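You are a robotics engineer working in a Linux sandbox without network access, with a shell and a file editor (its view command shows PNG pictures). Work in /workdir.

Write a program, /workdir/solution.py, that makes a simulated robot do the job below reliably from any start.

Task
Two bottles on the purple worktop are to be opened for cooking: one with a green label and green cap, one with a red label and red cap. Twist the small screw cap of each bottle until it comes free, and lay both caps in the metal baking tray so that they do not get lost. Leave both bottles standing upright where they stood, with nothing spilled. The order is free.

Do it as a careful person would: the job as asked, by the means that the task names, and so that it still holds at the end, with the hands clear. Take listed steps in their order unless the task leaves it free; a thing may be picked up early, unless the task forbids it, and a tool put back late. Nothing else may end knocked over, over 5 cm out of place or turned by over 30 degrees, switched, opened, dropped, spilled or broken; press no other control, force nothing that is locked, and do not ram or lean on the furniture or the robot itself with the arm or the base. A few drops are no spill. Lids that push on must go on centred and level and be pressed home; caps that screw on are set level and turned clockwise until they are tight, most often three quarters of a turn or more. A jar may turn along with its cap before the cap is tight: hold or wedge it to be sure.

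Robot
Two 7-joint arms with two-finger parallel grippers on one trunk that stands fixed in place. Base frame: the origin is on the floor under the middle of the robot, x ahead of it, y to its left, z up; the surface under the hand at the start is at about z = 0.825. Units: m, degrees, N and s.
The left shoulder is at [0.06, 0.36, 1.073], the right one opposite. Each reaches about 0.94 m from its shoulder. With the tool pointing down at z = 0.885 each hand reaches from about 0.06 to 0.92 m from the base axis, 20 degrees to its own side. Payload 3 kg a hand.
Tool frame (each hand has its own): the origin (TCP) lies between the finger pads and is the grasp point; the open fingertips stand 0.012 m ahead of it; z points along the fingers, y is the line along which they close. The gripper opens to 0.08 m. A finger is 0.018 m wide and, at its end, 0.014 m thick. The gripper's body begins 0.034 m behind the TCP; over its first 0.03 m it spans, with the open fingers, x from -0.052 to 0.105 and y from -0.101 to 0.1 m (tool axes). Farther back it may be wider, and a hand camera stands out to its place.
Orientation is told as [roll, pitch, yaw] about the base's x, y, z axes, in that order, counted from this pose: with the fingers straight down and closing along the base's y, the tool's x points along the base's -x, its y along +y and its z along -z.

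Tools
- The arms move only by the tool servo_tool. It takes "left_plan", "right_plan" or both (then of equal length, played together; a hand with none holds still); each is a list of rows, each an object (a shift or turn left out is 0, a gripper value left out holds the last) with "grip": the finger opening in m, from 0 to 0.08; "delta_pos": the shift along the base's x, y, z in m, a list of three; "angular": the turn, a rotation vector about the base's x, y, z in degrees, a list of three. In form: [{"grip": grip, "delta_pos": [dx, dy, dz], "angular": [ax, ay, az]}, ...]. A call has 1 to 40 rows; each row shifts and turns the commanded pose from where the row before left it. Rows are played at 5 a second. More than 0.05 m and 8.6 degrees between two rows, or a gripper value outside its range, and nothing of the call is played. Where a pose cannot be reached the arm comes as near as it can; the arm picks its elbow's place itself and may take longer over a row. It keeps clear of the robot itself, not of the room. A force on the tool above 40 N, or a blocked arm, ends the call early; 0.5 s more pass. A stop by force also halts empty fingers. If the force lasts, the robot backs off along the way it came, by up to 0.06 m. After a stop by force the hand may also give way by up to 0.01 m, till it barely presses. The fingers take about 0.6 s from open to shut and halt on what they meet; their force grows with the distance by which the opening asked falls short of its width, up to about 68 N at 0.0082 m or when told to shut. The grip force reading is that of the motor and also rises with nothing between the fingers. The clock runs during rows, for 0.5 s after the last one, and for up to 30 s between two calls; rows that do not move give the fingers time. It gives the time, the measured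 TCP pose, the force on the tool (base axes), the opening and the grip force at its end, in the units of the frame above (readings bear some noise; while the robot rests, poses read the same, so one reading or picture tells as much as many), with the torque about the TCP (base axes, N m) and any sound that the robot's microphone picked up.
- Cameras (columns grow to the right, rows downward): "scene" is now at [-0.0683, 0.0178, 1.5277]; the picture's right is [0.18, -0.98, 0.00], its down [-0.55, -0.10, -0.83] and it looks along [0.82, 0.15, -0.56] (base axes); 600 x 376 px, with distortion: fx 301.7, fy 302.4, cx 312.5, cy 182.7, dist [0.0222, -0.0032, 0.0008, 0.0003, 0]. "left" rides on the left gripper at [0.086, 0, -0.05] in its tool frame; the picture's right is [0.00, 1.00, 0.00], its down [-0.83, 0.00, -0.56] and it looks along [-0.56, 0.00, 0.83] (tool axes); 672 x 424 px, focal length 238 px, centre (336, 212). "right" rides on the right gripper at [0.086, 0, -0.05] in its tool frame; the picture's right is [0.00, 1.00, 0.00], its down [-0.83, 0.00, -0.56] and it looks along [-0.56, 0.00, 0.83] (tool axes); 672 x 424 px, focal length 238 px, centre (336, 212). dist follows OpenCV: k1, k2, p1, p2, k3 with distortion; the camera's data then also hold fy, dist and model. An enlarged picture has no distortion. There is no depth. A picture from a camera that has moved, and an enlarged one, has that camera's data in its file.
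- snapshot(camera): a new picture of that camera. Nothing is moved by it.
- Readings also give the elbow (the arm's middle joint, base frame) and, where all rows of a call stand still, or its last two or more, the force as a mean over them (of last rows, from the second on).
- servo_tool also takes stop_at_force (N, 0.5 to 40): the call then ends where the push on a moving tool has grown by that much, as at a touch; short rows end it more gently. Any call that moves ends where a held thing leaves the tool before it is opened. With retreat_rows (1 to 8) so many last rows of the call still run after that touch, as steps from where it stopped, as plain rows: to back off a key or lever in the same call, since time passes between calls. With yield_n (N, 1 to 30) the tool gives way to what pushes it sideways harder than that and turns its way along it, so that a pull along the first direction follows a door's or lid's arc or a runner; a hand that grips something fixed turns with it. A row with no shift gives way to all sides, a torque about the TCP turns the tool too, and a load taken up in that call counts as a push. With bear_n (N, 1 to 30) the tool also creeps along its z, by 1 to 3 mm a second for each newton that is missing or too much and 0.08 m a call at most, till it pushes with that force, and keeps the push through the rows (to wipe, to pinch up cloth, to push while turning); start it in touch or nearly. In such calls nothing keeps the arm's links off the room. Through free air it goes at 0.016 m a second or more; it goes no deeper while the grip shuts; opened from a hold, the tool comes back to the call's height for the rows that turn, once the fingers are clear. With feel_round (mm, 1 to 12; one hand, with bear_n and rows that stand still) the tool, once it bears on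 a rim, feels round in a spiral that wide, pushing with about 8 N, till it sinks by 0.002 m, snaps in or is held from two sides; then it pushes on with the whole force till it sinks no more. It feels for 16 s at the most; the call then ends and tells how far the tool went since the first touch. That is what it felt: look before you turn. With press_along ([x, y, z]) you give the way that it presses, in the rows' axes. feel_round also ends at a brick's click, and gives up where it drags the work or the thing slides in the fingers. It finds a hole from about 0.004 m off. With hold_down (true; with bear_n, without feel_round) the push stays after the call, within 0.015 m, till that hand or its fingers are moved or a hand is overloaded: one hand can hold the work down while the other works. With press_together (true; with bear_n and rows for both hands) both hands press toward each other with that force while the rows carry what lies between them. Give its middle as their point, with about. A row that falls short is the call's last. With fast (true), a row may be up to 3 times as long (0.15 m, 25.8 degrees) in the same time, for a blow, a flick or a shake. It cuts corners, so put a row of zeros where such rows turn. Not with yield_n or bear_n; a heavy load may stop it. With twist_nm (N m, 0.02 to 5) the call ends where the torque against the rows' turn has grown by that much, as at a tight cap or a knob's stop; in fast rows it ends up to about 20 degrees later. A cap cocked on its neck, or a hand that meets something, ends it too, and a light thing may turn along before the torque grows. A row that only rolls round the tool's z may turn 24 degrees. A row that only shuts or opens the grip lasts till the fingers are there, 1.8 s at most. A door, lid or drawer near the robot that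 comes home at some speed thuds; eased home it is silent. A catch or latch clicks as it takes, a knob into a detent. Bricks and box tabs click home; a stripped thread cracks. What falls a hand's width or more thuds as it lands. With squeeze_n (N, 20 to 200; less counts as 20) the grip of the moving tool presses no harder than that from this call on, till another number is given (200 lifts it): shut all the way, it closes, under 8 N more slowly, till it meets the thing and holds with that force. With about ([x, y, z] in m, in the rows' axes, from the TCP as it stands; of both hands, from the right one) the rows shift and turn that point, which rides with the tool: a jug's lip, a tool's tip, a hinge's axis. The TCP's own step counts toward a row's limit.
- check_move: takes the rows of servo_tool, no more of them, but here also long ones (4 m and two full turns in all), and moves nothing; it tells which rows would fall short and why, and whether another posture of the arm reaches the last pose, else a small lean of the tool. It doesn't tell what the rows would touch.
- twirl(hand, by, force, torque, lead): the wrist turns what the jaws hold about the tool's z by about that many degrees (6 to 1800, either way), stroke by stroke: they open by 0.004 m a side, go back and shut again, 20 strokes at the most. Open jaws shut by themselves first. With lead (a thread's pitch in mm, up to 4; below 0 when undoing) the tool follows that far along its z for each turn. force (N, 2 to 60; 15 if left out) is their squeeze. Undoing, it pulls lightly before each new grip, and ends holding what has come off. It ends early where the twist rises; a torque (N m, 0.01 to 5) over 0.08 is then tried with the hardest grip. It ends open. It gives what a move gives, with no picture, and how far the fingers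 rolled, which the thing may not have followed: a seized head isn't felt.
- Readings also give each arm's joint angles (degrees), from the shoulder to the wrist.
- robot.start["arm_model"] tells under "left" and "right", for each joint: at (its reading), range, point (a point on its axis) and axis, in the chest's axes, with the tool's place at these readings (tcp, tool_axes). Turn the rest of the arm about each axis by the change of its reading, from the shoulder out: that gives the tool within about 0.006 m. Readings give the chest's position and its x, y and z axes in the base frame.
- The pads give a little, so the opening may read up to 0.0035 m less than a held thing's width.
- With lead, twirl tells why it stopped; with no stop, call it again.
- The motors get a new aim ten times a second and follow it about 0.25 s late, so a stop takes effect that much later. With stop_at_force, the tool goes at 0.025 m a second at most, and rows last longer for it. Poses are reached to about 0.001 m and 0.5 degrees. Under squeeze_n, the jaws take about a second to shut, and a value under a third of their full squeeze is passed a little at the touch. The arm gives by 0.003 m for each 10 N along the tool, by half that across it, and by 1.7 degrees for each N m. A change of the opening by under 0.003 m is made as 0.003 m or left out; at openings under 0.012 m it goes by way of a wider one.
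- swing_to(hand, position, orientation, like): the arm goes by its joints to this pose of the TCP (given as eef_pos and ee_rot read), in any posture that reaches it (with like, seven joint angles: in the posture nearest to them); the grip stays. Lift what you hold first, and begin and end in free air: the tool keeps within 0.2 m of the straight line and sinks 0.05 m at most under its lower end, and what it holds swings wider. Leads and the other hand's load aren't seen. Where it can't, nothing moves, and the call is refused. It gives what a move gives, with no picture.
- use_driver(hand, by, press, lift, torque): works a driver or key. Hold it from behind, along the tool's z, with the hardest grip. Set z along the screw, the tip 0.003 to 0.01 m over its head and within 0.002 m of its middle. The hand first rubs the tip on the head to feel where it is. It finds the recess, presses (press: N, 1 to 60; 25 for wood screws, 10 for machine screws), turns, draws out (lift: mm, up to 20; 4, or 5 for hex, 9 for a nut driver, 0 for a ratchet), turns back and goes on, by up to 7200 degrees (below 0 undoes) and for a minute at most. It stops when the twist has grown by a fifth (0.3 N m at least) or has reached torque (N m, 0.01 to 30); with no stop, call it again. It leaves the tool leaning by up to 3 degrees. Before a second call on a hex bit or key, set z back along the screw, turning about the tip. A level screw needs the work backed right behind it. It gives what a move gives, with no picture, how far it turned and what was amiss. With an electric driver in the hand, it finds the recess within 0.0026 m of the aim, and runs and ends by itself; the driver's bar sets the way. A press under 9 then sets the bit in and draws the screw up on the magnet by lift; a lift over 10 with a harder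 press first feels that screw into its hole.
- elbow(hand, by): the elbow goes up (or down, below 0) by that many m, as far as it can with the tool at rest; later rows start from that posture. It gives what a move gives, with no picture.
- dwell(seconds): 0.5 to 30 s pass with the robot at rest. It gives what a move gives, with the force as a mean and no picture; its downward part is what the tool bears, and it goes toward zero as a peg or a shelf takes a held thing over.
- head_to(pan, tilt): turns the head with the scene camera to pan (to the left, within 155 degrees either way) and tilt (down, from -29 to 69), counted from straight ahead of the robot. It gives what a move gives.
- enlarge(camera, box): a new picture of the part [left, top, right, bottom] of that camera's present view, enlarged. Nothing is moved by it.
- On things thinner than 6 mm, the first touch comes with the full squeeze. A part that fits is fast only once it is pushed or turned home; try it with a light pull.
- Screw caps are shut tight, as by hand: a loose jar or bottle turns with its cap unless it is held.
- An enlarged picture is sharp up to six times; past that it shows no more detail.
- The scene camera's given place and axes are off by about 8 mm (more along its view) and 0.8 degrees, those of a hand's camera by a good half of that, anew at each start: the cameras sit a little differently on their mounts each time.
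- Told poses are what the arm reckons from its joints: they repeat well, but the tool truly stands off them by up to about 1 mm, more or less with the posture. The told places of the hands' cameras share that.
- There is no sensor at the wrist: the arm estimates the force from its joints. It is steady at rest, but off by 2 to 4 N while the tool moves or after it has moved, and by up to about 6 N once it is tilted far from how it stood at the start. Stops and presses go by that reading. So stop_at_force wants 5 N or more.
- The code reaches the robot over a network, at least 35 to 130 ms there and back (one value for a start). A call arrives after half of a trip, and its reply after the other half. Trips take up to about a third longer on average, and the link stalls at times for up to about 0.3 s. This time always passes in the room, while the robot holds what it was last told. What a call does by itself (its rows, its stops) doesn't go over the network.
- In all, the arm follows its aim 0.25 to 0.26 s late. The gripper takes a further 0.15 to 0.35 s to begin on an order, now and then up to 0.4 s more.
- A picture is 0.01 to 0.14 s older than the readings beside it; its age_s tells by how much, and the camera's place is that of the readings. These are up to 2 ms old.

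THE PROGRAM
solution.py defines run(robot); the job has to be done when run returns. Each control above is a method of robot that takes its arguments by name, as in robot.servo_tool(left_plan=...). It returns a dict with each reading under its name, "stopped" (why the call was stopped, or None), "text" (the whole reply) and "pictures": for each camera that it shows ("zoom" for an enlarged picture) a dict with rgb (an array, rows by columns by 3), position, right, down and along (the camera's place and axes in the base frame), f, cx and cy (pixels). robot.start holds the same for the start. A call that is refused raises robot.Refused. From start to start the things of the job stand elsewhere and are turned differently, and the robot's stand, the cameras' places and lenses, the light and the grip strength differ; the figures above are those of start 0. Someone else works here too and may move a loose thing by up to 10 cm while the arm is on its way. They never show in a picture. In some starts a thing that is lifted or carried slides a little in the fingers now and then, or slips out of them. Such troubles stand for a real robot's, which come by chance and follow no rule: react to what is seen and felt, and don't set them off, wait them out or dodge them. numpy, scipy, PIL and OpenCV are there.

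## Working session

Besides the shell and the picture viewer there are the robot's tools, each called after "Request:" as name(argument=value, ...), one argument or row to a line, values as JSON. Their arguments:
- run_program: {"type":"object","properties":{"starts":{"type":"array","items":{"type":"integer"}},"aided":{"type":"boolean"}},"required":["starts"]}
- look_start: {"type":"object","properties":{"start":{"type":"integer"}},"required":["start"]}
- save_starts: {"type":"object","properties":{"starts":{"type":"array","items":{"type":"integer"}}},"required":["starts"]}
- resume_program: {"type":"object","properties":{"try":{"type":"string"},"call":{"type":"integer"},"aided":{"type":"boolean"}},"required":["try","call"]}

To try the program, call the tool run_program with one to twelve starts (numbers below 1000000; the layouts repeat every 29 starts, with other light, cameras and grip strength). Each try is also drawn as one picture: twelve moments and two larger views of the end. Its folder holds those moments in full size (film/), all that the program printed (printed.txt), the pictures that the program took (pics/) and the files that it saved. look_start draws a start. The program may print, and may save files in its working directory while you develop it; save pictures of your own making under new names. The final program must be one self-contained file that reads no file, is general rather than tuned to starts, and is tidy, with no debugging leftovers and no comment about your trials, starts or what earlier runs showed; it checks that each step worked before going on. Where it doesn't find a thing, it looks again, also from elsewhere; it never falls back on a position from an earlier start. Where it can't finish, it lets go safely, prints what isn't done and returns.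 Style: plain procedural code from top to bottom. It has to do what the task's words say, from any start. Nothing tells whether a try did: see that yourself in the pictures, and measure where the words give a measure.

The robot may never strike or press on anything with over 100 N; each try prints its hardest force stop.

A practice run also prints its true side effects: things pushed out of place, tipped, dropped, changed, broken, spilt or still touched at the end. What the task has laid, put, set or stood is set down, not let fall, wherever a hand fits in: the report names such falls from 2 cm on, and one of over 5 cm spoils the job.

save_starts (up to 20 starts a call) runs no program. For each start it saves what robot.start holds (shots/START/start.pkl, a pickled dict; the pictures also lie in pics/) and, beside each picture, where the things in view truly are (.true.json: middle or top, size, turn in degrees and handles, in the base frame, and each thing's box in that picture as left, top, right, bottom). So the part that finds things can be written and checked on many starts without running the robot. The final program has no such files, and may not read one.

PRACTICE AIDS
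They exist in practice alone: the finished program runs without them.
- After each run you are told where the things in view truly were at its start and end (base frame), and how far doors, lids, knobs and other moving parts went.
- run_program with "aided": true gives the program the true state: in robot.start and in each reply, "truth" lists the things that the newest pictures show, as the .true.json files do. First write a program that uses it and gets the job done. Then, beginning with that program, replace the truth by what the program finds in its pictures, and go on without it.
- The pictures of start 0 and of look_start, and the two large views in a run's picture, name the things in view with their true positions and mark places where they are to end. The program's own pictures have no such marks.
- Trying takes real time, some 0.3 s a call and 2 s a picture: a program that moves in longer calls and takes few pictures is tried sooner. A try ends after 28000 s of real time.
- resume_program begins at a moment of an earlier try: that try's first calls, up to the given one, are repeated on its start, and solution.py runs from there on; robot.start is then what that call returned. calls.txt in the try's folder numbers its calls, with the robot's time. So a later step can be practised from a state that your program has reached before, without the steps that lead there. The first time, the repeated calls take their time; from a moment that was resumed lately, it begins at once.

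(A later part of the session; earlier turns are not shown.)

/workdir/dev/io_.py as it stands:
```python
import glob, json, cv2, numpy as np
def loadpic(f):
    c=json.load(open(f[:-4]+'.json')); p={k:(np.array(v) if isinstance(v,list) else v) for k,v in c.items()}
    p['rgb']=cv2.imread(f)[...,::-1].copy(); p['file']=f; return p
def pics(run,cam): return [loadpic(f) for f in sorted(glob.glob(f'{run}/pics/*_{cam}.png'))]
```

```bash
cd /workdir && cat src/e_move.py src/f_job.py dev/proxy.py dev/runs.py
```

```text
# ---------------------------------------------------------------- moving and looking

def reading(cell, hand, name):
    return np.array(cell['now'][f'{hand}_{name}'])


def measured(cell, hand):
    """The tool's pose as read, with its yaw counted in the same turn as the aim's."""
    pose = np.concatenate([reading(cell, hand, 'eef_pos'), reading(cell, hand, 'ee_rot')])
    pose[5] += 360 * np.round((cell['aim'][hand][5] - pose[5]) / 360)
    return pose


def degrees_between(a, b):
    return np.degrees((rotation_of(a) * rotation_of(b).inv()).magnitude())


def rows_between(a, b, step):
    """Servo rows for a straight move that starts and ends softly, step metres a row on average."""
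    count = int(max(length((b - a)[:3]) / step, np.abs(b - a)[3:].sum() / 5.4)) + 1
    poses = a + (b - a) * (0.5 - 0.5 * np.cos(np.linspace(0, np.pi, count + 1)))[:, None]
    turns = (rotation_of(poses[1:]) * rotation_of(poses[:-1]).inv()).as_rotvec(degrees=True)
    return [{'delta_pos': shift.tolist(), 'angular': turn.tolist()}
            for shift, turn in zip(np.diff(poses[:, :3], axis=0), turns)] + [{}]


def play(robot, cell, hand, target, step, **options):
    """Head for a pose. Gives the reason if the robot stopped on the way."""
    rows = rows_between(cell['aim'][hand], target, step)
    for first in range(0, len(rows), 40):
        cell['now'] = robot.servo_tool(**{f'{hand}_plan': rows[first:first + 40]}, **options)
        if cell['now']['stopped']:
            cell['aim'][hand] = measured(cell, hand)
            return cell['now']['stopped']
    cell['aim'][hand] = target.copy()
    return None


def move(robot, cell, hand, target, step=0.03, **options):
    """Move a tool to a pose and check that it got there."""
    for _ in range(2):
        stopped = play(robot, cell, hand, target, step, **options)
        if stopped:
            raise Trouble(f'the {hand} hand was stopped: {stopped}')
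        pose = measured(cell, hand)
        if length((pose - target)[:3]) < 0.004 and degrees_between(pose, target) < 2.5:
            return
        cell['aim'][hand] = pose
    raise Trouble(f'the {hand} hand fell short of its aim')


def at_level(pose, z):
    return np.concatenate([pose[:2], [z], pose[3:]])


def swing(robot, cell, hand, pose, posture_wanted):
    """Move an arm by its joints, high above the bottles."""
    cell['now'] = robot.swing_to(hand=hand, position=pose[:3].tolist(), orientation=pose[3:].tolist(),
                                 like=posture_wanted.tolist())
    cell['aim'][hand] = pose.copy()
    if cell['now']['stopped'] or length((measured(cell, hand) - pose)[:3]) > 0.004:
        cell['aim'][hand] = measured(cell, hand)
        raise Trouble(f'the {hand} arm did not finish its swing')


def grip(robot, cell, hand, opening, squeeze=200):
    """Open or shut the fingers. Gives the opening reached."""
    cell['now'] = robot.servo_tool(**{f'{hand}_plan': [{'grip': opening}, {}, {}]}, squeeze_n=squeeze)
    return reading(cell, hand, 'grip_width')


def snapshot(robot, hand):
    return robot.snapshot(camera=hand)['pictures'][hand]


def look(robot, cell, hand):
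    return develop(snapshot(robot, hand), cell['mounts'][hand])


# ---------------------------------------------------------------- taking stock

def survey_views(robot, cell, shift):
    """Pictures of the worktop from several poses of each hand, which end at their lookouts."""
    raws = {hand: [] for hand in HANDS}
    for pose in [*(SURVEY + shift), LOOKOUT]:
        for hand in HANDS:
            move(robot, cell, hand, pose * MIRROR[hand])
            raws[hand].append(snapshot(robot, hand))
    return raws


def take_stock(robot, cell, shift):
    """Find the worktop, the tray, the bottles and the caps."""
    raws = survey_views(robot, cell, shift)
    for hand in HANDS:
        cell['mounts'][hand] = cell['mounts'][hand] or calibrate([robot.start['pictures'][hand]] + raws[hand])
        if not cell['mounts'][hand]:
            raise Trouble(f'the {hand} camera shows too little')
    pics = [develop(raw, cell['mounts'][hand]) for hand in HANDS for raw in raws[hand]]
    cell['worktop'] = find_worktop(pics)
    if cell['worktop'] is None:
        raise Trouble('the worktop is not seen')
    cell['tray'] = find_tray(pics, cell['worktop'])
    if cell['tray'] is None:
        raise Trouble('the tray is not seen')
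    for colour, bottle in cell['bottles'].items():
        xy = find_bottle(pics, colour, *cell['worktop'])
        if xy is None:
            raise Trouble(f'the {colour} bottle is not seen standing')
        bottle['at'] = xy
        if not bottle['away']:
            bottle['home'] = xy


def watch(robot, cell, hands, held=None):
    """Check with these hands' cameras that no bottle has been moved."""
    pics = [look(robot, cell, hand) for hand in hands]
    for colour, bottle in cell['bottles'].items():
        xy = None if colour == held else find_bottle(pics, colour, bottle['at'] - 0.13, bottle['at'] + 0.13)
        debug('watch', colour, None if xy is None else (xy - bottle['at']) * 1000)
        if xy is not None and length(xy - bottle['at']) > 0.02:
            raise Trouble(f'the {colour} bottle has been moved')
    return pics


# ---------------------------------------------------------------- bottles

def take_bottle(robot, cell, trip):
    """Come down beside a bottle, close in on it by sight and grip it."""
    hand, colour, stop = trip['hand'], trip['colour'], trip['stops'][0].copy()
    swing(robot, cell, hand, hold_pose(stop, STAND_OFF, CLEAR_Z), trip['first'])
    for z in (CLEAR_Z - 0.04, HOLD_Z + 0.15, HOLD_Z):
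        move(robot, cell, hand, hold_pose(stop, STAND_OFF, z))
        pic = watch(robot, cell, (hand, OTHER[hand]))[0]
    for back in (0.05, 0.025, 0.0):
        xy, fits = fit_round([pic], colour, stop[:2], 'label')
        debug('label', back, xy * 1000, fits)
        if fits[0] < 0.3 or length(xy - stop[:2]) > 0.015:
            raise Trouble(f'the {colour} bottle is not in front of the hand')
        stop[:2] = xy
        move(robot, cell, hand, hold_pose(stop, back), 0.008)
        pic = look(robot, cell, hand)
    if abs(grip(robot, cell, hand, 0.0, BOTTLE_SQUEEZE) - 2 * BOTTLE_R) > 0.008:
        raise Trouble(f'the {colour} bottle is not in the fingers')
    bottle = cell['bottles'][colour]
    bottle.update(at=stop[:2], home=bottle['home'] if bottle['away'] else stop[:2], away=True)
    return stop


def set_down(robot, cell, hand):
    """Lower a held bottle until the worktop bears it."""
    play(robot, cell, hand, at_level(cell['aim'][hand], HOLD_Z - 0.002), 0.0012, stop_at_force=12)


def carry(robot, cell, hand, colour, start, stop):
    """Carry the held bottle just above the worktop and set it down."""
    bottle = cell['bottles'][colour]
    if length((stop - start)[:2]) < 0.004 and abs(stop[2] - start[2]) < 1:
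        return start
    watch(robot, cell, (OTHER[hand],), colour)
    move(robot, cell, hand, hold_pose(start, z=HOLD_Z + LIFT), 0.004)
    move(robot, cell, hand, hold_pose(stop, z=HOLD_Z + LIFT), 0.013)
    set_down(robot, cell, hand)
    bottle.update(at=stop[:2], turned=bottle['turned'] + stop[2] - start[2])
    bottle['away'] = not at_home(bottle)
    return stop


def withdraw(robot, cell, hand):
    """Set down what the hand holds from the side, let go, and return to the lookout."""
    pose = cell['aim'][hand]
    if pose[2] < CLEAR_Z - 0.01:
        if reading(cell, hand, 'grip_width') < 0.075:
            if pose[4] < -45:
                set_down(robot, cell, hand)
            grip(robot, cell, hand, 0.08)
            if pose[4] < -45:
                pose = cell['aim'][hand].copy()
                pose[:2] -= STAND_OFF * heading(pose[3] + pose[5])
                move(robot, cell, hand, pose, 0.008)
        move(robot, cell, hand, at_level(cell['aim'][hand], CLEAR_Z if pose[4] < -45 else CAP_TRAVEL_Z))
    if pose[4] < -45:
        swing(robot, cell, hand, LOOKOUT * MIRROR[hand], cell['lookout'][hand])
    else:
        move(robot, cell, hand, LOOKOUT * MIRROR[hand])


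# ---------------------------------------------------------------- caps

def holds_cap(cell):
    return 0.01 < reading(cell, 'right', 'grip_width') < 2 * CAP_R + 0.005


def twist_off(robot, cell, colour):
    """With the bottle held by the left hand, unscrew its cap and lift it clear."""
    bottle = cell['bottles'][colour]
    yaw = bearing(bottle['at'] - cell['arms']['right']['point'][0, :2]) - 80
    pics = []
    for turn in (80, 0):
        move(robot, cell, 'right', top_pose(bottle['at'], CAP_TRAVEL_Z - 0.015, yaw + turn))
        pics.append(look(robot, cell, 'right'))
    xy, fits = fit_round(pics, colour, bottle['at'], 'cap')
    debug('cap', xy * 1000, fits, [fit_round([pic], colour, bottle['at'], 'cap')[0] * 1000 for pic in pics])
    if fits.max() < 0.3 or length(xy - bottle['at']) > 0.008:
        raise Trouble(f'the {colour} cap is not over the held bottle')
    z = TOP + CAP_LOW + CAP_GRIP
    move(robot, cell, 'right', top_pose(xy, z, yaw), 0.008)
    grip(robot, cell, 'right', 0.0, CAP_SQUEEZE)
    if not holds_cap(cell):
        raise Trouble(f'the {colour} cap is not in the fingers')
    move(robot, cell, 'right', top_pose(xy, z + 0.0005, yaw + 60))
    wrist = reading(cell, 'right', 'joint angles')[6]
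    cell['now'] = robot.twirl(hand='right', by=-900, force=25, lead=-3)
    cell['aim']['right'][5] += wrist - reading(cell, 'right', 'joint angles')[6]
    cell['aim']['right'] = measured(cell, 'right')
    if 'come off' not in str(cell['now']['stopped']):
        raise Trouble(f'the {colour} cap did not come off')
    bottle['capped'] = False
    grip(robot, cell, 'right', 0.0, CAP_SQUEEZE)
    move(robot, cell, 'right', at_level(cell['aim']['right'], z + 0.03), 0.003, stop_at_force=15)
    move(robot, cell, 'right', at_level(cell['aim']['right'], CAP_TRAVEL_Z), 0.015)
    if not holds_cap(cell):
        raise Trouble(f'the {colour} cap has left the fingers')


def way_down(cell, spots, spot_cost):
    """The best pose above one of the spots from which the right hand can go down to the worktop."""
    turns = np.arange(-60, 181, 30)
    cost = np.repeat(spot_cost, len(turns))
    spots = np.repeat(spots, len(turns), 0)
    yaw = bearing(spots - cell['arms']['right']['point'][0, :2]) + np.resize(turns, len(spots))
    above, here = top_pose(spots, CAP_TRAVEL_Z, yaw), np.tile(cell['aim']['right'], (len(spots), 1))
    q = np.tile(reading(cell, 'right', 'joint angles'), (len(spots), 1))
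    _, tight = rehearse(cell, 'right', q, [here, above, top_pose(spots, TOP + CAP_GRIP, yaw)],
                        [bottle['at'] for bottle in cell['bottles'].values()], reading(cell, 'left', 'joint angles'))
    cost = cost + tight + 0.001 * np.abs(yaw - here[:, 5])
    if not np.isfinite(cost).any():
        raise Trouble('the right hand finds no free way down')
    debug('way down', cost.min(), tight[cost.argmin()], above[cost.argmin()])
    return above[cost.argmin()]


def lay_cap(robot, cell, colour):
    """Lay the held cap in the tray."""
    spots = grid(cell['worktop'][0] + 0.05, cell['worktop'][1], 0.025).reshape(-1, 2)
    room = np.minimum.reduce([tray_inset(cell['tray'], spots)] + [length(spots - xy) for xy in cell['loose'].values()])
    spots, room = spots[room > 0.06], room[room > 0.06]
    above = way_down(cell, spots, 0.5 * tightness(room, 0.06, 0.1) + length(spots - cell['aim']['right'][:2]))
    move(robot, cell, 'right', above)
    look(robot, cell, 'right')
    move(robot, cell, 'right', at_level(above, TOP + 0.07))
    look(robot, cell, 'right')
    move(robot, cell, 'right', at_level(above, TOP + CAP_GRIP + 0.015), 0.012)
    play(robot, cell, 'right', at_level(above, TOP + CAP_GRIP - 0.002), 0.001, stop_at_force=6)
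    grip(robot, cell, 'right', 0.06)
    cell['loose'][colour] = above[:2]
    move(robot, cell, 'right', at_level(above, TOP + 0.07), 0.012)
    look(robot, cell, 'right')


# ---------------------------------------------------------------- the job

def make_trip(robot, cell, trip):
    hand, colour = trip['hand'], trip['colour']
    stop = take_bottle(robot, cell, trip)
    for number, planned in enumerate(trip['stops'][1:]):
        goal = planned.copy()
        for place in (cell['bottles'][colour]['home'], stop[:2]):
            goal[:2] = place if length(goal[:2] - place) < 0.012 else goal[:2]
        stop = carry(robot, cell, hand, colour, stop, goal)
        if trip['uncap'] and number == 0:
            twist_off(robot, cell, colour)
            lay_cap(robot, cell, colour)
            withdraw(robot, cell, 'right')
    withdraw(robot, cell, hand)


def run(robot):
    cell = {'now': robot.start, 'arms': {hand: arm_model(robot.start, hand) for hand in HANDS},
            'aim': {hand: np.concatenate([robot.start[f'{hand}_eef_pos'], robot.start[f'{hand}_ee_rot']]) for hand in HANDS},
            'mounts': dict.fromkeys(HANDS), 'loose': {},
            'bottles': {colour: {'capped': True, 'away': False, 'turned': 0.0} for colour in COLOURS}}
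    cell['lookout'] = {hand: posture(cell, hand, (LOOKOUT * MIRROR[hand])[None])[0][0] for hand in HANDS}
    for attempt in range(4):
        try:
            take_stock(robot, cell, np.zeros(6))
            debug('stock', cell['worktop'].ravel(), cell['tray'], cell['bottles'])
            trips = plan_job(cell)
            debug('plan', show(trips))
            if not trips:
                return
            for trip in trips:
                make_trip(robot, cell, trip)
        except (Trouble, robot.Refused) as trouble:
            print(f'Trouble: {trouble}')
            for hand in HANDS[::-1]:
                withdraw(robot, cell, hand)


# ======== development only
np.set_printoptions(precision=3, suppress=True, linewidth=220)
def debug(*a): print('   #', *a)
def show(p):
    return 'NONE' if p is None else f'{cost_of(p):.1f} '+' '.join(f"{t['hand'][0].upper()}:{t['colour'][0]}{'*' if t['uncap'] else ''}({t['cost']:.1f},{t['stops'].round(2).tolist()})" for t in p)
class Proxy:
    def __init__(s, robot):
        s.r = robot; s.start = robot.start; s.Refused = robot.Refused; s.n = 0; s.last = {}
        s.truth(robot.start)
    def truth(s, r):
        for t in r.get('truth') or []:
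            name = t['name']
            if name not in ('verjuice bottle', 'vinegar bottle', 'baking tray', 'lid'): continue
            v = np.array(list(t['centre']) + [t['yaw'] / 2000, t['tilt'] / 1000])
            old = s.last.setdefault(name, [])
            if not any(np.abs(v - o).max() < 0.0025 for o in old):
                print('      TRUTH', name, t['centre'], 'yaw', t['yaw'], 'tilt', t['tilt'])
                old.append(v); del old[:-(3 if name == 'lid' else 1)]
    def __getattr__(s, name):
        def call(**kw):
            import sys
            f = sys._getframe(1); who = []
            while f and f.f_code.co_name not in ('run', '_run'):
                who.append(f.f_code.co_name); f = f.f_back
            who = [w for w in who if w not in ('play', 'move', 'snapshot', 'look', '<listcomp>', 'make_trip')][::-1]
            s.n += 1
            try:
                r = getattr(s.r, name)(**kw)
            except s.Refused as e:
                print(s.n, name, 'REFUSED', e); raise
            hand = kw.get('hand') or kw.get('camera') or ('left' if 'left_plan' in kw else 'right')
            if name in ('snapshot', 'enlarge'):
                if 'survey_views' not in who: print(s.n, 'pic', hand, '>'.join(who))
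            elif 'survey_views' not in who or r['stopped']:
                extra = [l for l in r['text'].split('\n') if not l.startswith(('left_', 'right_', 'chest', 'head pan', 'time_s', 'stopped')) and 'joints allow' not in l]
                print(s.n, f"t={r['time_s']}", '>'.join(who), name[:5], hand[0].upper(), r[hand + '_eef_pos'], r[hand + '_ee_rot'], 'F', r[hand + '_contact_force'], 'M', r[hand + '_moment'],
                      'w', r[hand + '_grip_width'], r[hand + '_gripper_force'], 'q', [round(x) for x in r[hand + '_joint angles']], *(['STOP:', r['stopped']] if r['stopped'] else []), *extra)
            s.truth(r)
            return r
        return call
_run = run
def run(robot):
    _run(Proxy(robot))
import sys,time,pickle,re,os,glob; sys.path.insert(0,'/workdir/dev')
exec(open('/workdir/dev/io_.py').read())
for f in sorted(glob.glob('/workdir/src/*.py')): exec(open(f).read())
DBG=[]
def debug(*a): DBG.append(a)
np.set_printoptions(precision=2, suppress=True, linewidth=200)
NAME={'green':'verjuice bottle','red':'vinegar bottle'}
def load_run(run):
    """list of dicts: call, hand, who, raw, truth ; and mounts"""
    snaps=[int(l.split()[0]) for l in open(run+'/calls.txt') if 'snapshot' in l]
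    files=[f for f in sorted(glob.glob(run+'/pics/*.png')) if not os.path.basename(f).startswith('000')]
    log=run+'/log.txt' if os.path.exists(run+'/log.txt') else run+'/printed.txt'
    who={}; truth={}; at={}; n=0
    for l in open(log):
        m=re.match(r'(\d+) ',l)
        if m:
            for k in range(n,int(m.group(1))): at[k]=dict(truth)
            n=int(m.group(1))
            if ' pic ' in l: who[n]=l.split()[3]
        m=re.match(r'\s+TRUTH (.*?) \[(.*?)\] yaw (\S+) tilt (\S+)',l)
        if m: truth[m.group(1)]=np.array(eval(m.group(2))+(float(m.group(3)),float(m.group(4))))
    out=[{'call':c,'hand':f[:-4].split('_')[-1],'who':who.get(c,'survey'),'raw':loadpic(f),'truth':at.get(c,truth)} for c,f in zip(snaps,files)]
    mf='/workdir/dev/m_'+os.path.basename(run)+'.pkl'
    if not os.path.exists(mf):
        pickle.dump({h:calibrate([loadpic(f'{run}/pics/000_{h}.png')]+[o['raw'] for o in out[:10] if o['hand']==h]) for h in HANDS},open(mf,'wb'))
    M=pickle.load(open(mf,'rb'))
    for o in out: o['pic']=develop(o['raw'],M[o['hand']])
    return out
def draw(o,colour,xy,part):
    im=cv2.resize(o['raw']['rgb'],None,fx=1,fy=1).copy(); uv,n=outline(o['pic'],xy,part)
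    e,c=edges_near(o['pic']['image'],o['pic'][colour],uv,n,6)
    for p,q,k in zip(uv,e,c):
        if np.all(np.abs(p)<2000):
            cv2.circle(im,tuple(int(x) for x in p.round()),1,(0,255,255),-1)
            if k: cv2.circle(im,tuple(int(x) for x in q.round()),3,(255,255,0),1)
    return im
def sheet(ims,cols,sc=0.75):
    ims=[cv2.resize(i,None,fx=sc,fy=sc,interpolation=cv2.INTER_AREA) for i in ims]
    while len(ims)%cols: ims.append(ims[0]*0)
    cv2.imwrite('/workdir/dev/a.png',np.vstack([np.hstack(ims[i:i+cols]) for i in range(0,len(ims),cols)])[...,::-1])
```

View /workdir/start0/pics/000_scene.png

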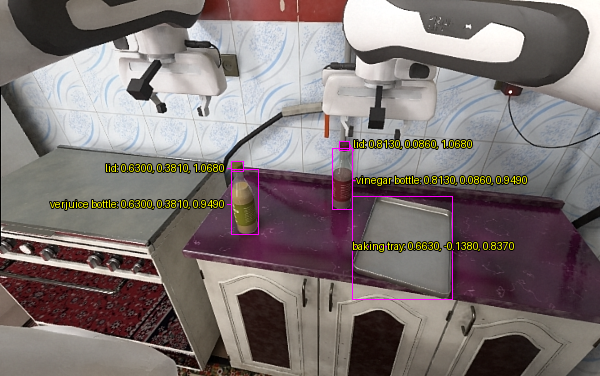

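```bash
cd /workdir && ls runs/007_start7 runs/007_start7/film | head -40; cat dev/t10.py dev/t11.py dev/t15.py dev/truth.py dev/seg.sh; grep -v ' pic ' runs/007_start7/printed.txt | cut -c1-260 | sed -n 1,90p
```

```text
runs/007_start7:
calls.txt
film
film.png
pics
printed.txt
solution.py

runs/007_start7/film:
00_0s.png
01_18s.png
02_42s.png
03_59s.png
04_80s.png
05_105s.png
06_117s.png
07_139s.png
08_164s.png
09_196s.png
10_233s.png
11_277s.png
import sys,time,pickle; sys.path.insert(0,'dev'); from truth import load
for f in 'a_head b_see c_arm d_plan'.split(): exec(open(f'src/{f}.py').read())
np.set_printoptions(precision=2, suppress=True, linewidth=200)
def mk(st):
    s,d=load(st)
    M={'offset':np.zeros(6),'cast':np.ones(3)}
    wt=find_worktop([develop(s['pictures'][c],M) for c in ('left','right','scene')])
    fx=round(wt[0,0]/0.05)*0.05; yl=round(wt[1,1]/0.05)*0.05
    cell={'arms':{h:arm_model(s,h) for h in HANDS},'worktop':np.array([[fx,yl-1.23],[fx+0.45,yl]]),'loose':{},
      'tray':np.array([*d['baking tray']['centre'][:2],d['baking tray']['yaw']]),
      'bottles':{c:{'at':np.array(d[n]['centre'][:2]),'home':np.array(d[n]['centre'][:2]),'turned':0.,'capped':True} for c,n in zip(COLOURS,('verjuice bottle','vinegar bottle'))}}
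    cell['lookout']={h:posture(cell,h,(LOOKOUT*MIRROR[h])[None])[0][0] for h in HANDS}
    return cell
def show(p):
    return 'NONE' if p is None else f'{cost_of(p):.1f} '+' '.join(f"{t['hand'][0].upper()}:{t['colour'][0]}{'*' if t['uncap'] else ''}({t['cost']:.1f},az{t['stops'][0,2]:.0f},d{length(np.diff(t['stops'][:,:2],axis=0)).sum():.2f})" for t in p)
if __name__=='__main__':
  for st in range(29):
    cell=mk(st); t=time.time(); p=plan_job(cell)
    if st==0: print(cell['lookout'], p[0]['first'])
    print(st,cell['worktop'][0],show(p),f'{time.time()-t:.1f}s',flush=True)
exec(open('dev/t10.py').read().split("if __name__")[0])
def explain(cell,trip,others):
    hand=trip['hand']; arm=cell['arms'][hand]; s=trip['stops']
    route=[hold_pose(s[0],STAND_OFF,CLEAR_Z),hold_pose(s[0],STAND_OFF)]+[hold_pose(x) for x in s]+way_out(s[-1])[1:]
    q=trip['first'][None]
    oa=balls(cell['arms'][OTHER[hand]],cell['lookout'][OTHER[hand]][None])[0]
    for k,(a,b) in enumerate(zip(route,route[1:])):
        worst=(9,);wp=(999,)
        for u in np.linspace(0,1,12):
            q,miss=inverse(arm,q,(a+(b-a)*u)[None],3)
            pl=np.minimum(q-arm['range'][0],arm['range'][1]-q)[0]; pl[3]=min(pl[3],q[0,3]-30)
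            wp=min(wp,(round(pl.min(),1),int(pl.argmin())+1))
            m=balls(arm,q)[0]; x,y,z=m.T
            (front,right),(back,left)=cell['worktop']
            g={'back':back+.07-x,'right':y-right+.06,'stove':np.maximum(z-TOP-.005,left+.11-y),'cord':np.maximum.reduce([front+.2-x,y-right-.18,TOP+.24-z]),'arm':(cdist(m,oa)-BALL_RADII).min(1)-.015}
            for xy in others: g['bottle']=length(m-at_height(np.broadcast_to(xy,(len(x),2)),np.minimum(z,TOP+.225)))-BOTTLE_R
            for n,v in g.items(): worst=min(worst,(round(float((v-BALL_RADII).min()),3),n,int((v-BALL_RADII).argmin())))
        print('   seg',k,worst,wp)
    print('  stops',s)
for st,i in [(0,1),(1,0),(14,1),(18,1),(24,1),(15,1),(11,0)]:
    cell=mk(st); p=plan_job(cell); print(st,show(p)); t=p[i]
    explain(cell,t,[cell['bottles'][OTHER[t['colour']]]['at']])
exec(open('dev/runs.py').read())
rng=np.random.default_rng(0)
for run in sorted(glob.glob('runs/00[67]_*')):
    R=load_run(run); first=[o['pic'] for o in R[:10]]; last=[o['pic'] for o in R[-10:]]; wt=find_worktop(first); tray=find_tray(first,wt)
    line=run[5:]+' '
    for pics,o in ((first,R[0]),(last,R[-1])):
        if o['who']!='survey': continue
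        for c in COLOURS:
            tr=o['truth'][NAME[c]][:2]; xy=find_bottle(pics,c,*wt); b=DBG[-1]
            if xy is None: line+=' NONE'; continue
            cap_is_on(pics,c,xy); on=DBG[-1][2]; find_cap(pics,c,*wt)
            line+=f" | {c[0]} e{length(xy-tr)*1000:.1f} f{b[4]:.2f} on{on:.2f} cap{DBG[-1][3]:.2f}"
    print(line)
    # tray watch
    res={}
    for k,o in enumerate(R):
        if o['who'] in('carry>watch',) or (o['who']=='lay_cap' and o['pic']['place'][2]>1.1):
            find_tray([o['pic']],wt,tray); a=DBG[-1][1:]
            sh=tray.copy(); sh[:2]+=0.05*heading(rng.uniform(0,360)); 
            try: find_tray([o['pic']],wt,sh); b=DBG[-1][2]
            except ValueError: b=9
            res.setdefault(o['who'][:5]+o['hand'][0],[]).append(f'{a[0]:.2f}/{a[1]:.2f}/{b:.2f}')
    print('      ',{k:' '.join(v) for k,v in res.items()})
import pickle, json, numpy as np
def load(i):
    s=pickle.load(open(f'/workdir/shots/{i}/start.pkl','rb'))
    d={}
    for c in ['scene','left','right']:
        t=json.load(open(f'/workdir/shots/{i}/pics/000_{c}.true.json'))
        for x in t['things']:
            d[x['name']]=x
    return s,d
if __name__=='__main__':
  for i in range(40):
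    s,d=load(i)
    print(i,'G',d['verjuice bottle']['centre'][:2],'R',d['vinegar bottle']['centre'][:2],'T',d['baking tray']['centre'],d['baking tray']['yaw'], 'cord',d.get('heater adapter cord',{}).get('corners',[None])[0], s['head pan, tilt'], [k for k in d if k not in ('verjuice bottle','vinegar bottle','baking tray','lid','heater adapter cord')], np.round(np.linalg.norm(np.array(d['verjuice bottle']['centre'])-d['vinegar bottle']['centre']),3))
#!/bin/bash
# seg.sh file from to : log lines between call numbers
awk -v a=$2 -v b=$3 '/^[0-9]+ /{n=$1} n>=a && n<=b' $1 | grep -v "TRUTH lid" | grep -v "# watch" | grep -v " pic " | sed -e 's/ M \[[^]]*\]//' -e 's/the force on the tool changed by as much.*/FORCE/' | cut -c1-${4:-200}
      TRUTH verjuice bottle [0.63, 0.046, 0.949] yaw 170.0 tilt 0
      TRUTH baking tray [0.765, -0.524, 0.837] yaw -54.0 tilt 0
      TRUTH vinegar bottle [0.94, -0.171, 0.949] yaw 21.0 tilt 0
      TRUTH lid [0.63, 0.046, 1.068] yaw 170.0 tilt 0
      TRUTH lid [0.94, -0.171, 1.068] yaw 21.0 tilt 0
   # stock [ 0.595 -0.735  1.045  0.495] [  0.769  -0.525 126.   ] {'green': {'capped': True, 'away': False, 'turned': 0.0, 'at': array([0.63 , 0.046]), 'home': array([0.63 , 0.046])}, 'red': {'capped': True, 'away': False, 'turned': 0.0, 'at': array([ 0.94 , 
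   # plan 7.5 L:g*(1.1,[[0.63, 0.05, -82.9], [0.63, 0.05, -82.9], [0.63, 0.05, -82.9]]) R:r(2.7,[[0.94, -0.17, 30.11], [0.66, -0.28, 30.11]]) L:r*(2.0,[[0.66, -0.28, -59.33], [0.66, -0.28, -59.33]]) R:r(1.7,[[0.66, -0.28, 37.17], [0.94, -0.17, 37.17]])
21 t=42.5 take_bottle>swing swing L [0.619, 0.1284, 1.2403] [0.8, -78.0, -83.5] F [-2.2, 3.4, 1.0] M [0.02, 0.3, 0.45] w 0.0802 0.0 q [0, -2, 6, 116, 84, 73, -111]
22 t=43.7 take_bottle servo L [0.6186, 0.1291, 1.1998] [0.6, -78.0, -83.3] F [-0.3, 3.0, 1.8] M [0.17, 0.29, 0.19] w 0.0802 0.0 q [0, 0, 6, 119, 86, 73, -116]
   # watch green [1.216 0.939]
   # watch red [1.932 0.38 ]
25 t=45.5 take_bottle servo L [0.6193, 0.1295, 1.106] [0.6, -78.0, -83.2] F [-1.5, 1.7, 1.8] M [0.05, 0.2, 0.4] w 0.0802 0.0 q [0, 6, 6, 122, 88, 72, -127]
   # watch green [1.033 0.915]
   # watch red [-1.36  -1.109]
28 t=47.5 take_bottle servo L [0.619, 0.1294, 0.9558] [0.6, -78.0, -83.3] F [-0.7, 2.7, 2.8] M [0.45, 0.2, 0.36] w 0.0802 0.0 q [-2, 23, 9, 122, 92, 70, -144]
   # watch green [-0.201 -0.404]
   # watch red [-1.27 -1.68]
   # label 0.05 [629.415  45.437] [0.839]
31 t=49.3 take_bottle servo L [0.6222, 0.0994, 0.9561] [0.5, -78.0, -83.2] F [-0.9, 3.9, 1.1] M [0.11, 0.5, 0.29] w 0.0802 0.1 q [0, 24, 10, 121, 94, 67, -144]
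   # label 0.025 [629.405  45.279] [0.946]
33 t=51.0 take_bottle servo L [0.6258, 0.0737, 0.9558] [0.6, -78.0, -83.3] F [-1.9, 3.4, 1.7] M [0.15, 0.21, 0.35] w 0.0802 0.1 q [2, 25, 11, 119, 96, 65, -144]
   # label 0.0 [629.641  45.517] [0.732]
35 t=52.6 take_bottle servo L [0.6288, 0.0494, 0.956] [0.6, -78.0, -83.3] F [-0.9, 4.3, 2.0] M [0.19, 0.36, 0.14] w 0.0802 0.1 q [4, 26, 13, 117, 97, 63, -143]
37 t=54.8 take_bottle>grip servo L [0.6288, 0.0496, 0.9561] [0.4, -78.0, -83.2] F [-2.5, 3.6, 2.5] M [0.16, 0.25, 0.15] w 0.0631 52.4 q [4, 26, 12, 117, 97, 63, -143]
38 t=59.0 twist_off servo R [0.629, 0.0453, 1.129] [0.1, 0.2, 35.4] F [-1.5, -0.8, 1.2] M [0.01, -0.3, 0.03] w 0.0802 0.1 q [31, 28, 6, 72, -3, 81, 2]
40 t=62.9 twist_off servo R [0.6295, 0.045, 1.1295] [-0.2, -0.1, -44.6] F [-0.8, 0.7, 0.0] M [-0.17, -0.12, -0.01] w 0.0802 0.1 q [38, 28, -4, 72, 2, 81, 79]
   # cap [629.38   46.678] [0.625 1.   ] [array([629.355,  45.726]), array([628.953,  47.259])]
42 t=65.4 twist_off servo R [0.6296, 0.046, 1.0716] [-0.2, -0.1, -44.6] F [-0.7, 0.1, -0.4] M [-0.08, -0.06, 0.11] w 0.0802 0.0 q [40, 28, -6, 79, 3, 73, 78]
43 t=68.0 twist_off>grip servo R [0.6301, 0.0463, 1.0719] [-0.2, -0.1, -44.6] F [0.2, 0.5, -0.4] M [-0.13, -0.09, -0.02] w 0.0327 41.2 q [40, 28, -6, 79, 3, 73, 78]
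44 t=71.1 twist_off servo R [0.6298, 0.0462, 1.0726] [-0.3, -0.3, 15.4] F [1.2, 0.2, -1.1] M [-0.05, -0.2, -0.16] w 0.0327 40.7 q [34, 28, 2, 80, -2, 73, 21]
      TRUTH lid [0.629, 0.045, 1.069] yaw -130.0 tilt 0
45 t=80.1 twist_off twirl R [0.6296, 0.0468, 1.0795] [-0.1, 0.0, -124.5] F [-1.7, 0.1, -1.6] M [-0.15, -0.28, -0.17] w 0.0331 27.5 q [9, 32, 36, 78, -19, 76, -190] STOP: it has come off its thread and is still held fingers rolled: -220.0 strokes: 2
      TRUTH lid [0.63, 0.046, 1.076] yaw 90.0 tilt 1
46 t=81.3 twist_off>grip servo R [0.6295, 0.0468, 1.0795] [-0.1, 0.0, -124.5] F [-1.7, 0.1, -1.5] M [-0.15, -0.28, -0.17] w 0.0327 41.4 q [9, 32, 36, 78, -19, 76, -190]
47 t=83.7 twist_off servo R [0.6294, 0.0465, 1.102] [-0.1, 0.0, -124.5] F [-0.2, -0.2, -1.1] M [-0.07, -0.04, -0.21] w 0.0327 41.3 q [10, 32, 36, 75, -18, 79, -191]
      TRUTH lid [0.63, 0.046, 1.099] yaw 90.0 tilt 1
      TRUTH lid [0.94, -0.171, 1.068] yaw 21.0 tilt 0
48 t=85.0 twist_off servo R [0.6292, 0.0466, 1.1457] [-0.1, 0.0, -124.4] F [-0.3, 0.8, -1.1] M [-0.18, -0.18, -0.26] w 0.0327 41.2 q [11, 32, 36, 68, -18, 85, -191]
      TRUTH lid [0.629, 0.046, 1.142] yaw 90.0 tilt 1
   # way down 0.6050952283536252 0.002945189815067242 [  0.745  -0.435   1.145   0.      0.    143.735]
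49 t=89.7 lay_cap servo R [0.7454, -0.4358, 1.146] [0.0, 0.1, 144.0] F [-1.0, 0.9, -0.7] M [-0.11, -0.07, 0.03] w 0.0327 40.2 q [-17, 26, 14, 72, -6, 82, -147]
      TRUTH lid [0.745, -0.436, 1.143] yaw -5.0 tilt 1
51 t=92.3 lay_cap servo R [0.7452, -0.4353, 0.8956] [0.0, 0.1, 144.0] F [-1.2, -0.5, -0.2] M [0.13, -0.25, -0.2] w 0.0327 40.4 q [-17, 36, 12, 93, -10, 51, -145]
      TRUTH lid [0.745, -0.436, 0.892] yaw -5.0 tilt 1
      TRUTH lid [0.94, -0.171, 1.068] yaw 21.0 tilt 0
53 t=94.0 lay_cap servo R [0.7454, -0.4353, 0.8522] [0.0, 0.1, 144.0] F [-0.5, -0.1, 1.4] M [-0.08, -0.24, 0.04] w 0.0327 41.4 q [-16, 40, 12, 93, -11, 47, -144]
      TRUTH lid [0.745, -0.436, 0.849] yaw -5.0 tilt 1
54 t=97.5 lay_cap servo R [0.7454, -0.4352, 0.8416] [0.0, 0.1, 144.0] F [-0.9, 0.8, 1.2] M [-0.1, -0.18, 0.02] w 0.0327 40.5 q [-16, 42, 12, 93, -11, 46, -144] STOP: stopped in row 15 (right hand): the force on the tool changed by as much as was asked; the com
      TRUTH lid [0.745, -0.436, 0.838] yaw -5.0 tilt 1
55 t=99.0 lay_cap>grip servo R [0.7454, -0.4352, 0.8416] [0.0, 0.1, 144.0] F [-0.8, 0.8, 1.3] M [-0.09, -0.18, 0.02] w 0.0597 0.1 q [-16, 42, 12, 93, -11, 46, -144]
56 t=100.8 lay_cap servo R [0.7448, -0.4354, 0.8949] [0.0, 0.0, 143.5] F [-0.8, -0.2, -1.7] M [-0.04, -0.14, -0.28] w 0.0597 0.1 q [-17, 36, 13, 93, -10, 51, -144]
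58 t=102.4 withdraw>grip servo R [0.7448, -0.4354, 0.8949] [0.0, 0.1, 143.5] F [-0.9, -0.2, -1.7] M [-0.05, -0.14, -0.29] w 0.0794 0.0 q [-17, 36, 13, 93, -10, 51, -144]
59 t=105.0 withdraw servo R [0.7445, -0.4349, 1.1447] [0.0, 0.1, 143.5] F [-0.7, 0.4, -1.4] M [-0.09, -0.21, -0.16] w 0.0794 0.1 q [-18, 26, 15, 73, -7, 82, -146]
60 t=110.8 withdraw servo R [0.4402, -0.4002, 1.2801] [-0.2, -18.0, 28.1] F [-0.8, -0.3, -0.8] M [0.02, -0.32, -0.03] w 0.0794 0.0 q [-28, -40, 11, 128, 20, 80, -49]
61 t=111.9 withdraw>set_down servo L [0.6288, 0.0498, 0.9562] [0.7, -78.2, -83.4] F [-1.3, 2.3, 5.1] M [0.07, 0.32, 0.43] w 0.0631 52.5 q [3, 26, 13, 117, 97, 63, -143]
62 t=113.9 withdraw>grip servo L [0.6288, 0.0499, 0.9562] [0.7, -78.2, -83.4] F [-1.2, 1.7, 1.9] M [0.09, 0.25, 0.47] w 0.0802 0.2 q [3, 26, 13, 117, 97, 63, -143]
63 t=116.9 withdraw servo L [0.6192, 0.1288, 0.9542] [0.7, -78.2, -83.4] F [-0.6, 0.9, 1.5] M [0.08, -0.08, 0.21] w 0.0802 0.1 q [-2, 23, 9, 122, 92, 70, -144]
64 t=119.7 withdraw servo L [0.6187, 0.1288, 1.2397] [0.8, -78.2, -83.4] F [-1.0, 2.4, 0.9] M [0.11, 0.08, 0.28] w 0.0802 0.1 q [-3, -2, 9, 116, 84, 74, -112]
65 t=122.3 withdraw>swing swing L [0.4398, 0.4004, 1.2799] [0.1, -18.1, -28.1] F [1.5, 0.0, 0.2] M [0.17, 0.14, -0.08] w 0.0802 0.1 q [0, -40, -8, 129, 5, 76, -35]
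66 t=125.0 take_bottle>swing swing R [0.8676, -0.2133, 1.2398] [0.0, -78.0, 30.2] F [-1.2, -1.3, 1.0] M [-0.38, -0.04, 0.31] w 0.0794 0.1 q [-2, 27, 19, 79, 91, 13, -103]
67 t=126.1 take_bottle servo R [0.8679, -0.213, 1.1997] [-0.2, -78.0, 30.4] F [-1.5, -0.8, 0.9] M [-0.44, -0.09, 0.16] w 0.0794 0.0 q [-4, 29, 20, 80, 100, 13, -114]
   # watch green [-0.428  0.402]
   # watch red [-1.029  0.903]
70 t=127.9 take_bottle servo R [0.8679, -0.2132, 1.1062] [-0.1, -78.0, 30.4] F [-0.4, -1.0, 0.2] M [-0.38, -0.12, 0.41] w 0.0794 0.1 q [-4, 34, 20, 82, 120, 18, -135]
   # watch green [-0.631  0.407]
   # watch red [-1.778  0.946]
73 t=129.9 take_bottle servo R [0.8682, -0.2134, 0.956] [-0.2, -78.0, 30.5] F [-0.1, -1.0, 0.6] M [-0.37, -0.09, 0.39] w 0.0794 0.1 q [-2, 45, 14, 83, 135, 28, -154]
   # watch green [-0.441  0.302]
   # watch red [-0.791 -0.486]
   # label 0.05 [ 939.554 -171.509] [0.679]
76 t=131.7 take_bottle servo R [0.893, -0.1986, 0.9558] [-0.1, -78.0, 30.4] F [-0.7, -1.8, -0.2] M [-0.39, -0.29, 0.29] w 0.0794 0.0 q [-1, 50, 15, 74, 132, 24, -151]
   # label 0.025 [ 939.6   -171.581] [0.679]
78 t=133.4 take_bottle servo R [0.9146, -0.1864, 0.9561] [-0.2, -77.9, 30.5] F [-1.5, -0.9, 0.4] M [-0.43, -0.19, 0.25] w 0.0794 0.1 q [2, 55, 15, 65, 128, 21, -146]
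   # label 0.0 [ 939.897 -171.531] [0.536]
80 t=135.1 take_bottle servo R [0.9368, -0.1738, 0.956] [-0.2, -77.9, 30.4] F [-1.6, -1.6, 0.6] M [-0.48, -0.1, 0.34] w 0.0794 0.0 q [5, 62, 13, 54, 121, 18, -138]
82 t=136.7 take_bottle>grip servo R [0.9368, -0.1733, 0.9563] [-0.9, -78.0, 31.1] F [-1.7, -0.8, 0.9] M [-0.44, -0.24, 0.37] w 0.0638 52.6 q [5, 62, 13, 54, 121, 18, -138]
   # watch green [-0.445  0.35 ]
   # watch red None
84 t=139.1 carry servo R [0.937, -0.1739, 0.9713] [-0.7, -78.2, 31.0] F [-2.4, 0.0, 2.9] M [-0.33, -0.39, -0.01] w 0.0635 52.8 q [5, 60, 13, 55, 120, 18, -137]
85 t=144.7 carry servo R [0.6525, -0.2872, 0.9711] [-1.0, -79.0, 31.1] F [2.2, 1.2, 6.4] M [-0.09, -0.34, 0.21] w 0.0631 50.6 q [-13, 11, 14, 136, 141, 50, -162]
      TRUTH vinegar bottle [0.66, -0.284, 0.95] yaw 16.0 tilt 20
      TRUTH lid [0.622, -0.298, 1.062] yaw 16.0 tilt 20
86 t=146.5 carry>set_down servo R [0.6523, -0.2869, 0.9712] [-1.4, -78.8, 31.5] F [0.9, -0.7, -0.7] M [-0.44, -0.18, 0.26] w 0.0631 51.1 q [-13, 10, 14, 136, 142, 50, -162] STOP: stopped in row 6 (right hand): the force on the tool changed by as much as was as
87 t=148.2 withdraw>set_down servo R [0.652, -0.2876, 0.9714] [0.1, -78.4, 30.0] F [0.0, 0.5, -2.6] M [-0.4, -0.2, 0.12] w 0.0631 50.9 q [-13, 10, 13, 136, 141, 49, -161] STOP: stopped in row 6 (right hand): the force on the tool changed by as much as was aske
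88 t=149.8 withdraw>grip servo R [0.652, -0.2876, 0.9715] [1.0, -77.9, 29.1] F [-1.0, -0.1, 0.6] M [-0.42, -0.2, 0.27] w 0.0802 0.1 q [-13, 10, 14, 136, 141, 48, -161]
89 t=152.6 withdraw servo R [0.5832, -0.3274, 0.9717] [0.9, -78.0, 29.2] F [-2.1, -0.5, 0.3] M [-0.39, -0.1, 0.21] w 0.0802 0.0 q [-16, 1, 10, 150, 136, 55, -159]
      TRUTH vinegar bottle [0.626, -0.307, 0.943] yaw 14.0 tilt 35
      TRUTH lid [0.566, -0.338, 1.041] yaw 14.0 tilt 35
90 t=155.1 withdraw servo R [0.5825, -0.3275, 1.2399] [0.9, -77.9, 29.1] F [-1.4, -2.0, -0.9] M [-0.21, -0.16, 0.31] w 0.0802 0.1 q [-12, -28, 10, 141, 107, 35, -113] heard: thud, thud, thud, thud
      TRUTH vinegar bottle [0.181, -0.226, 0.037] yaw 112.0 tilt 90
```

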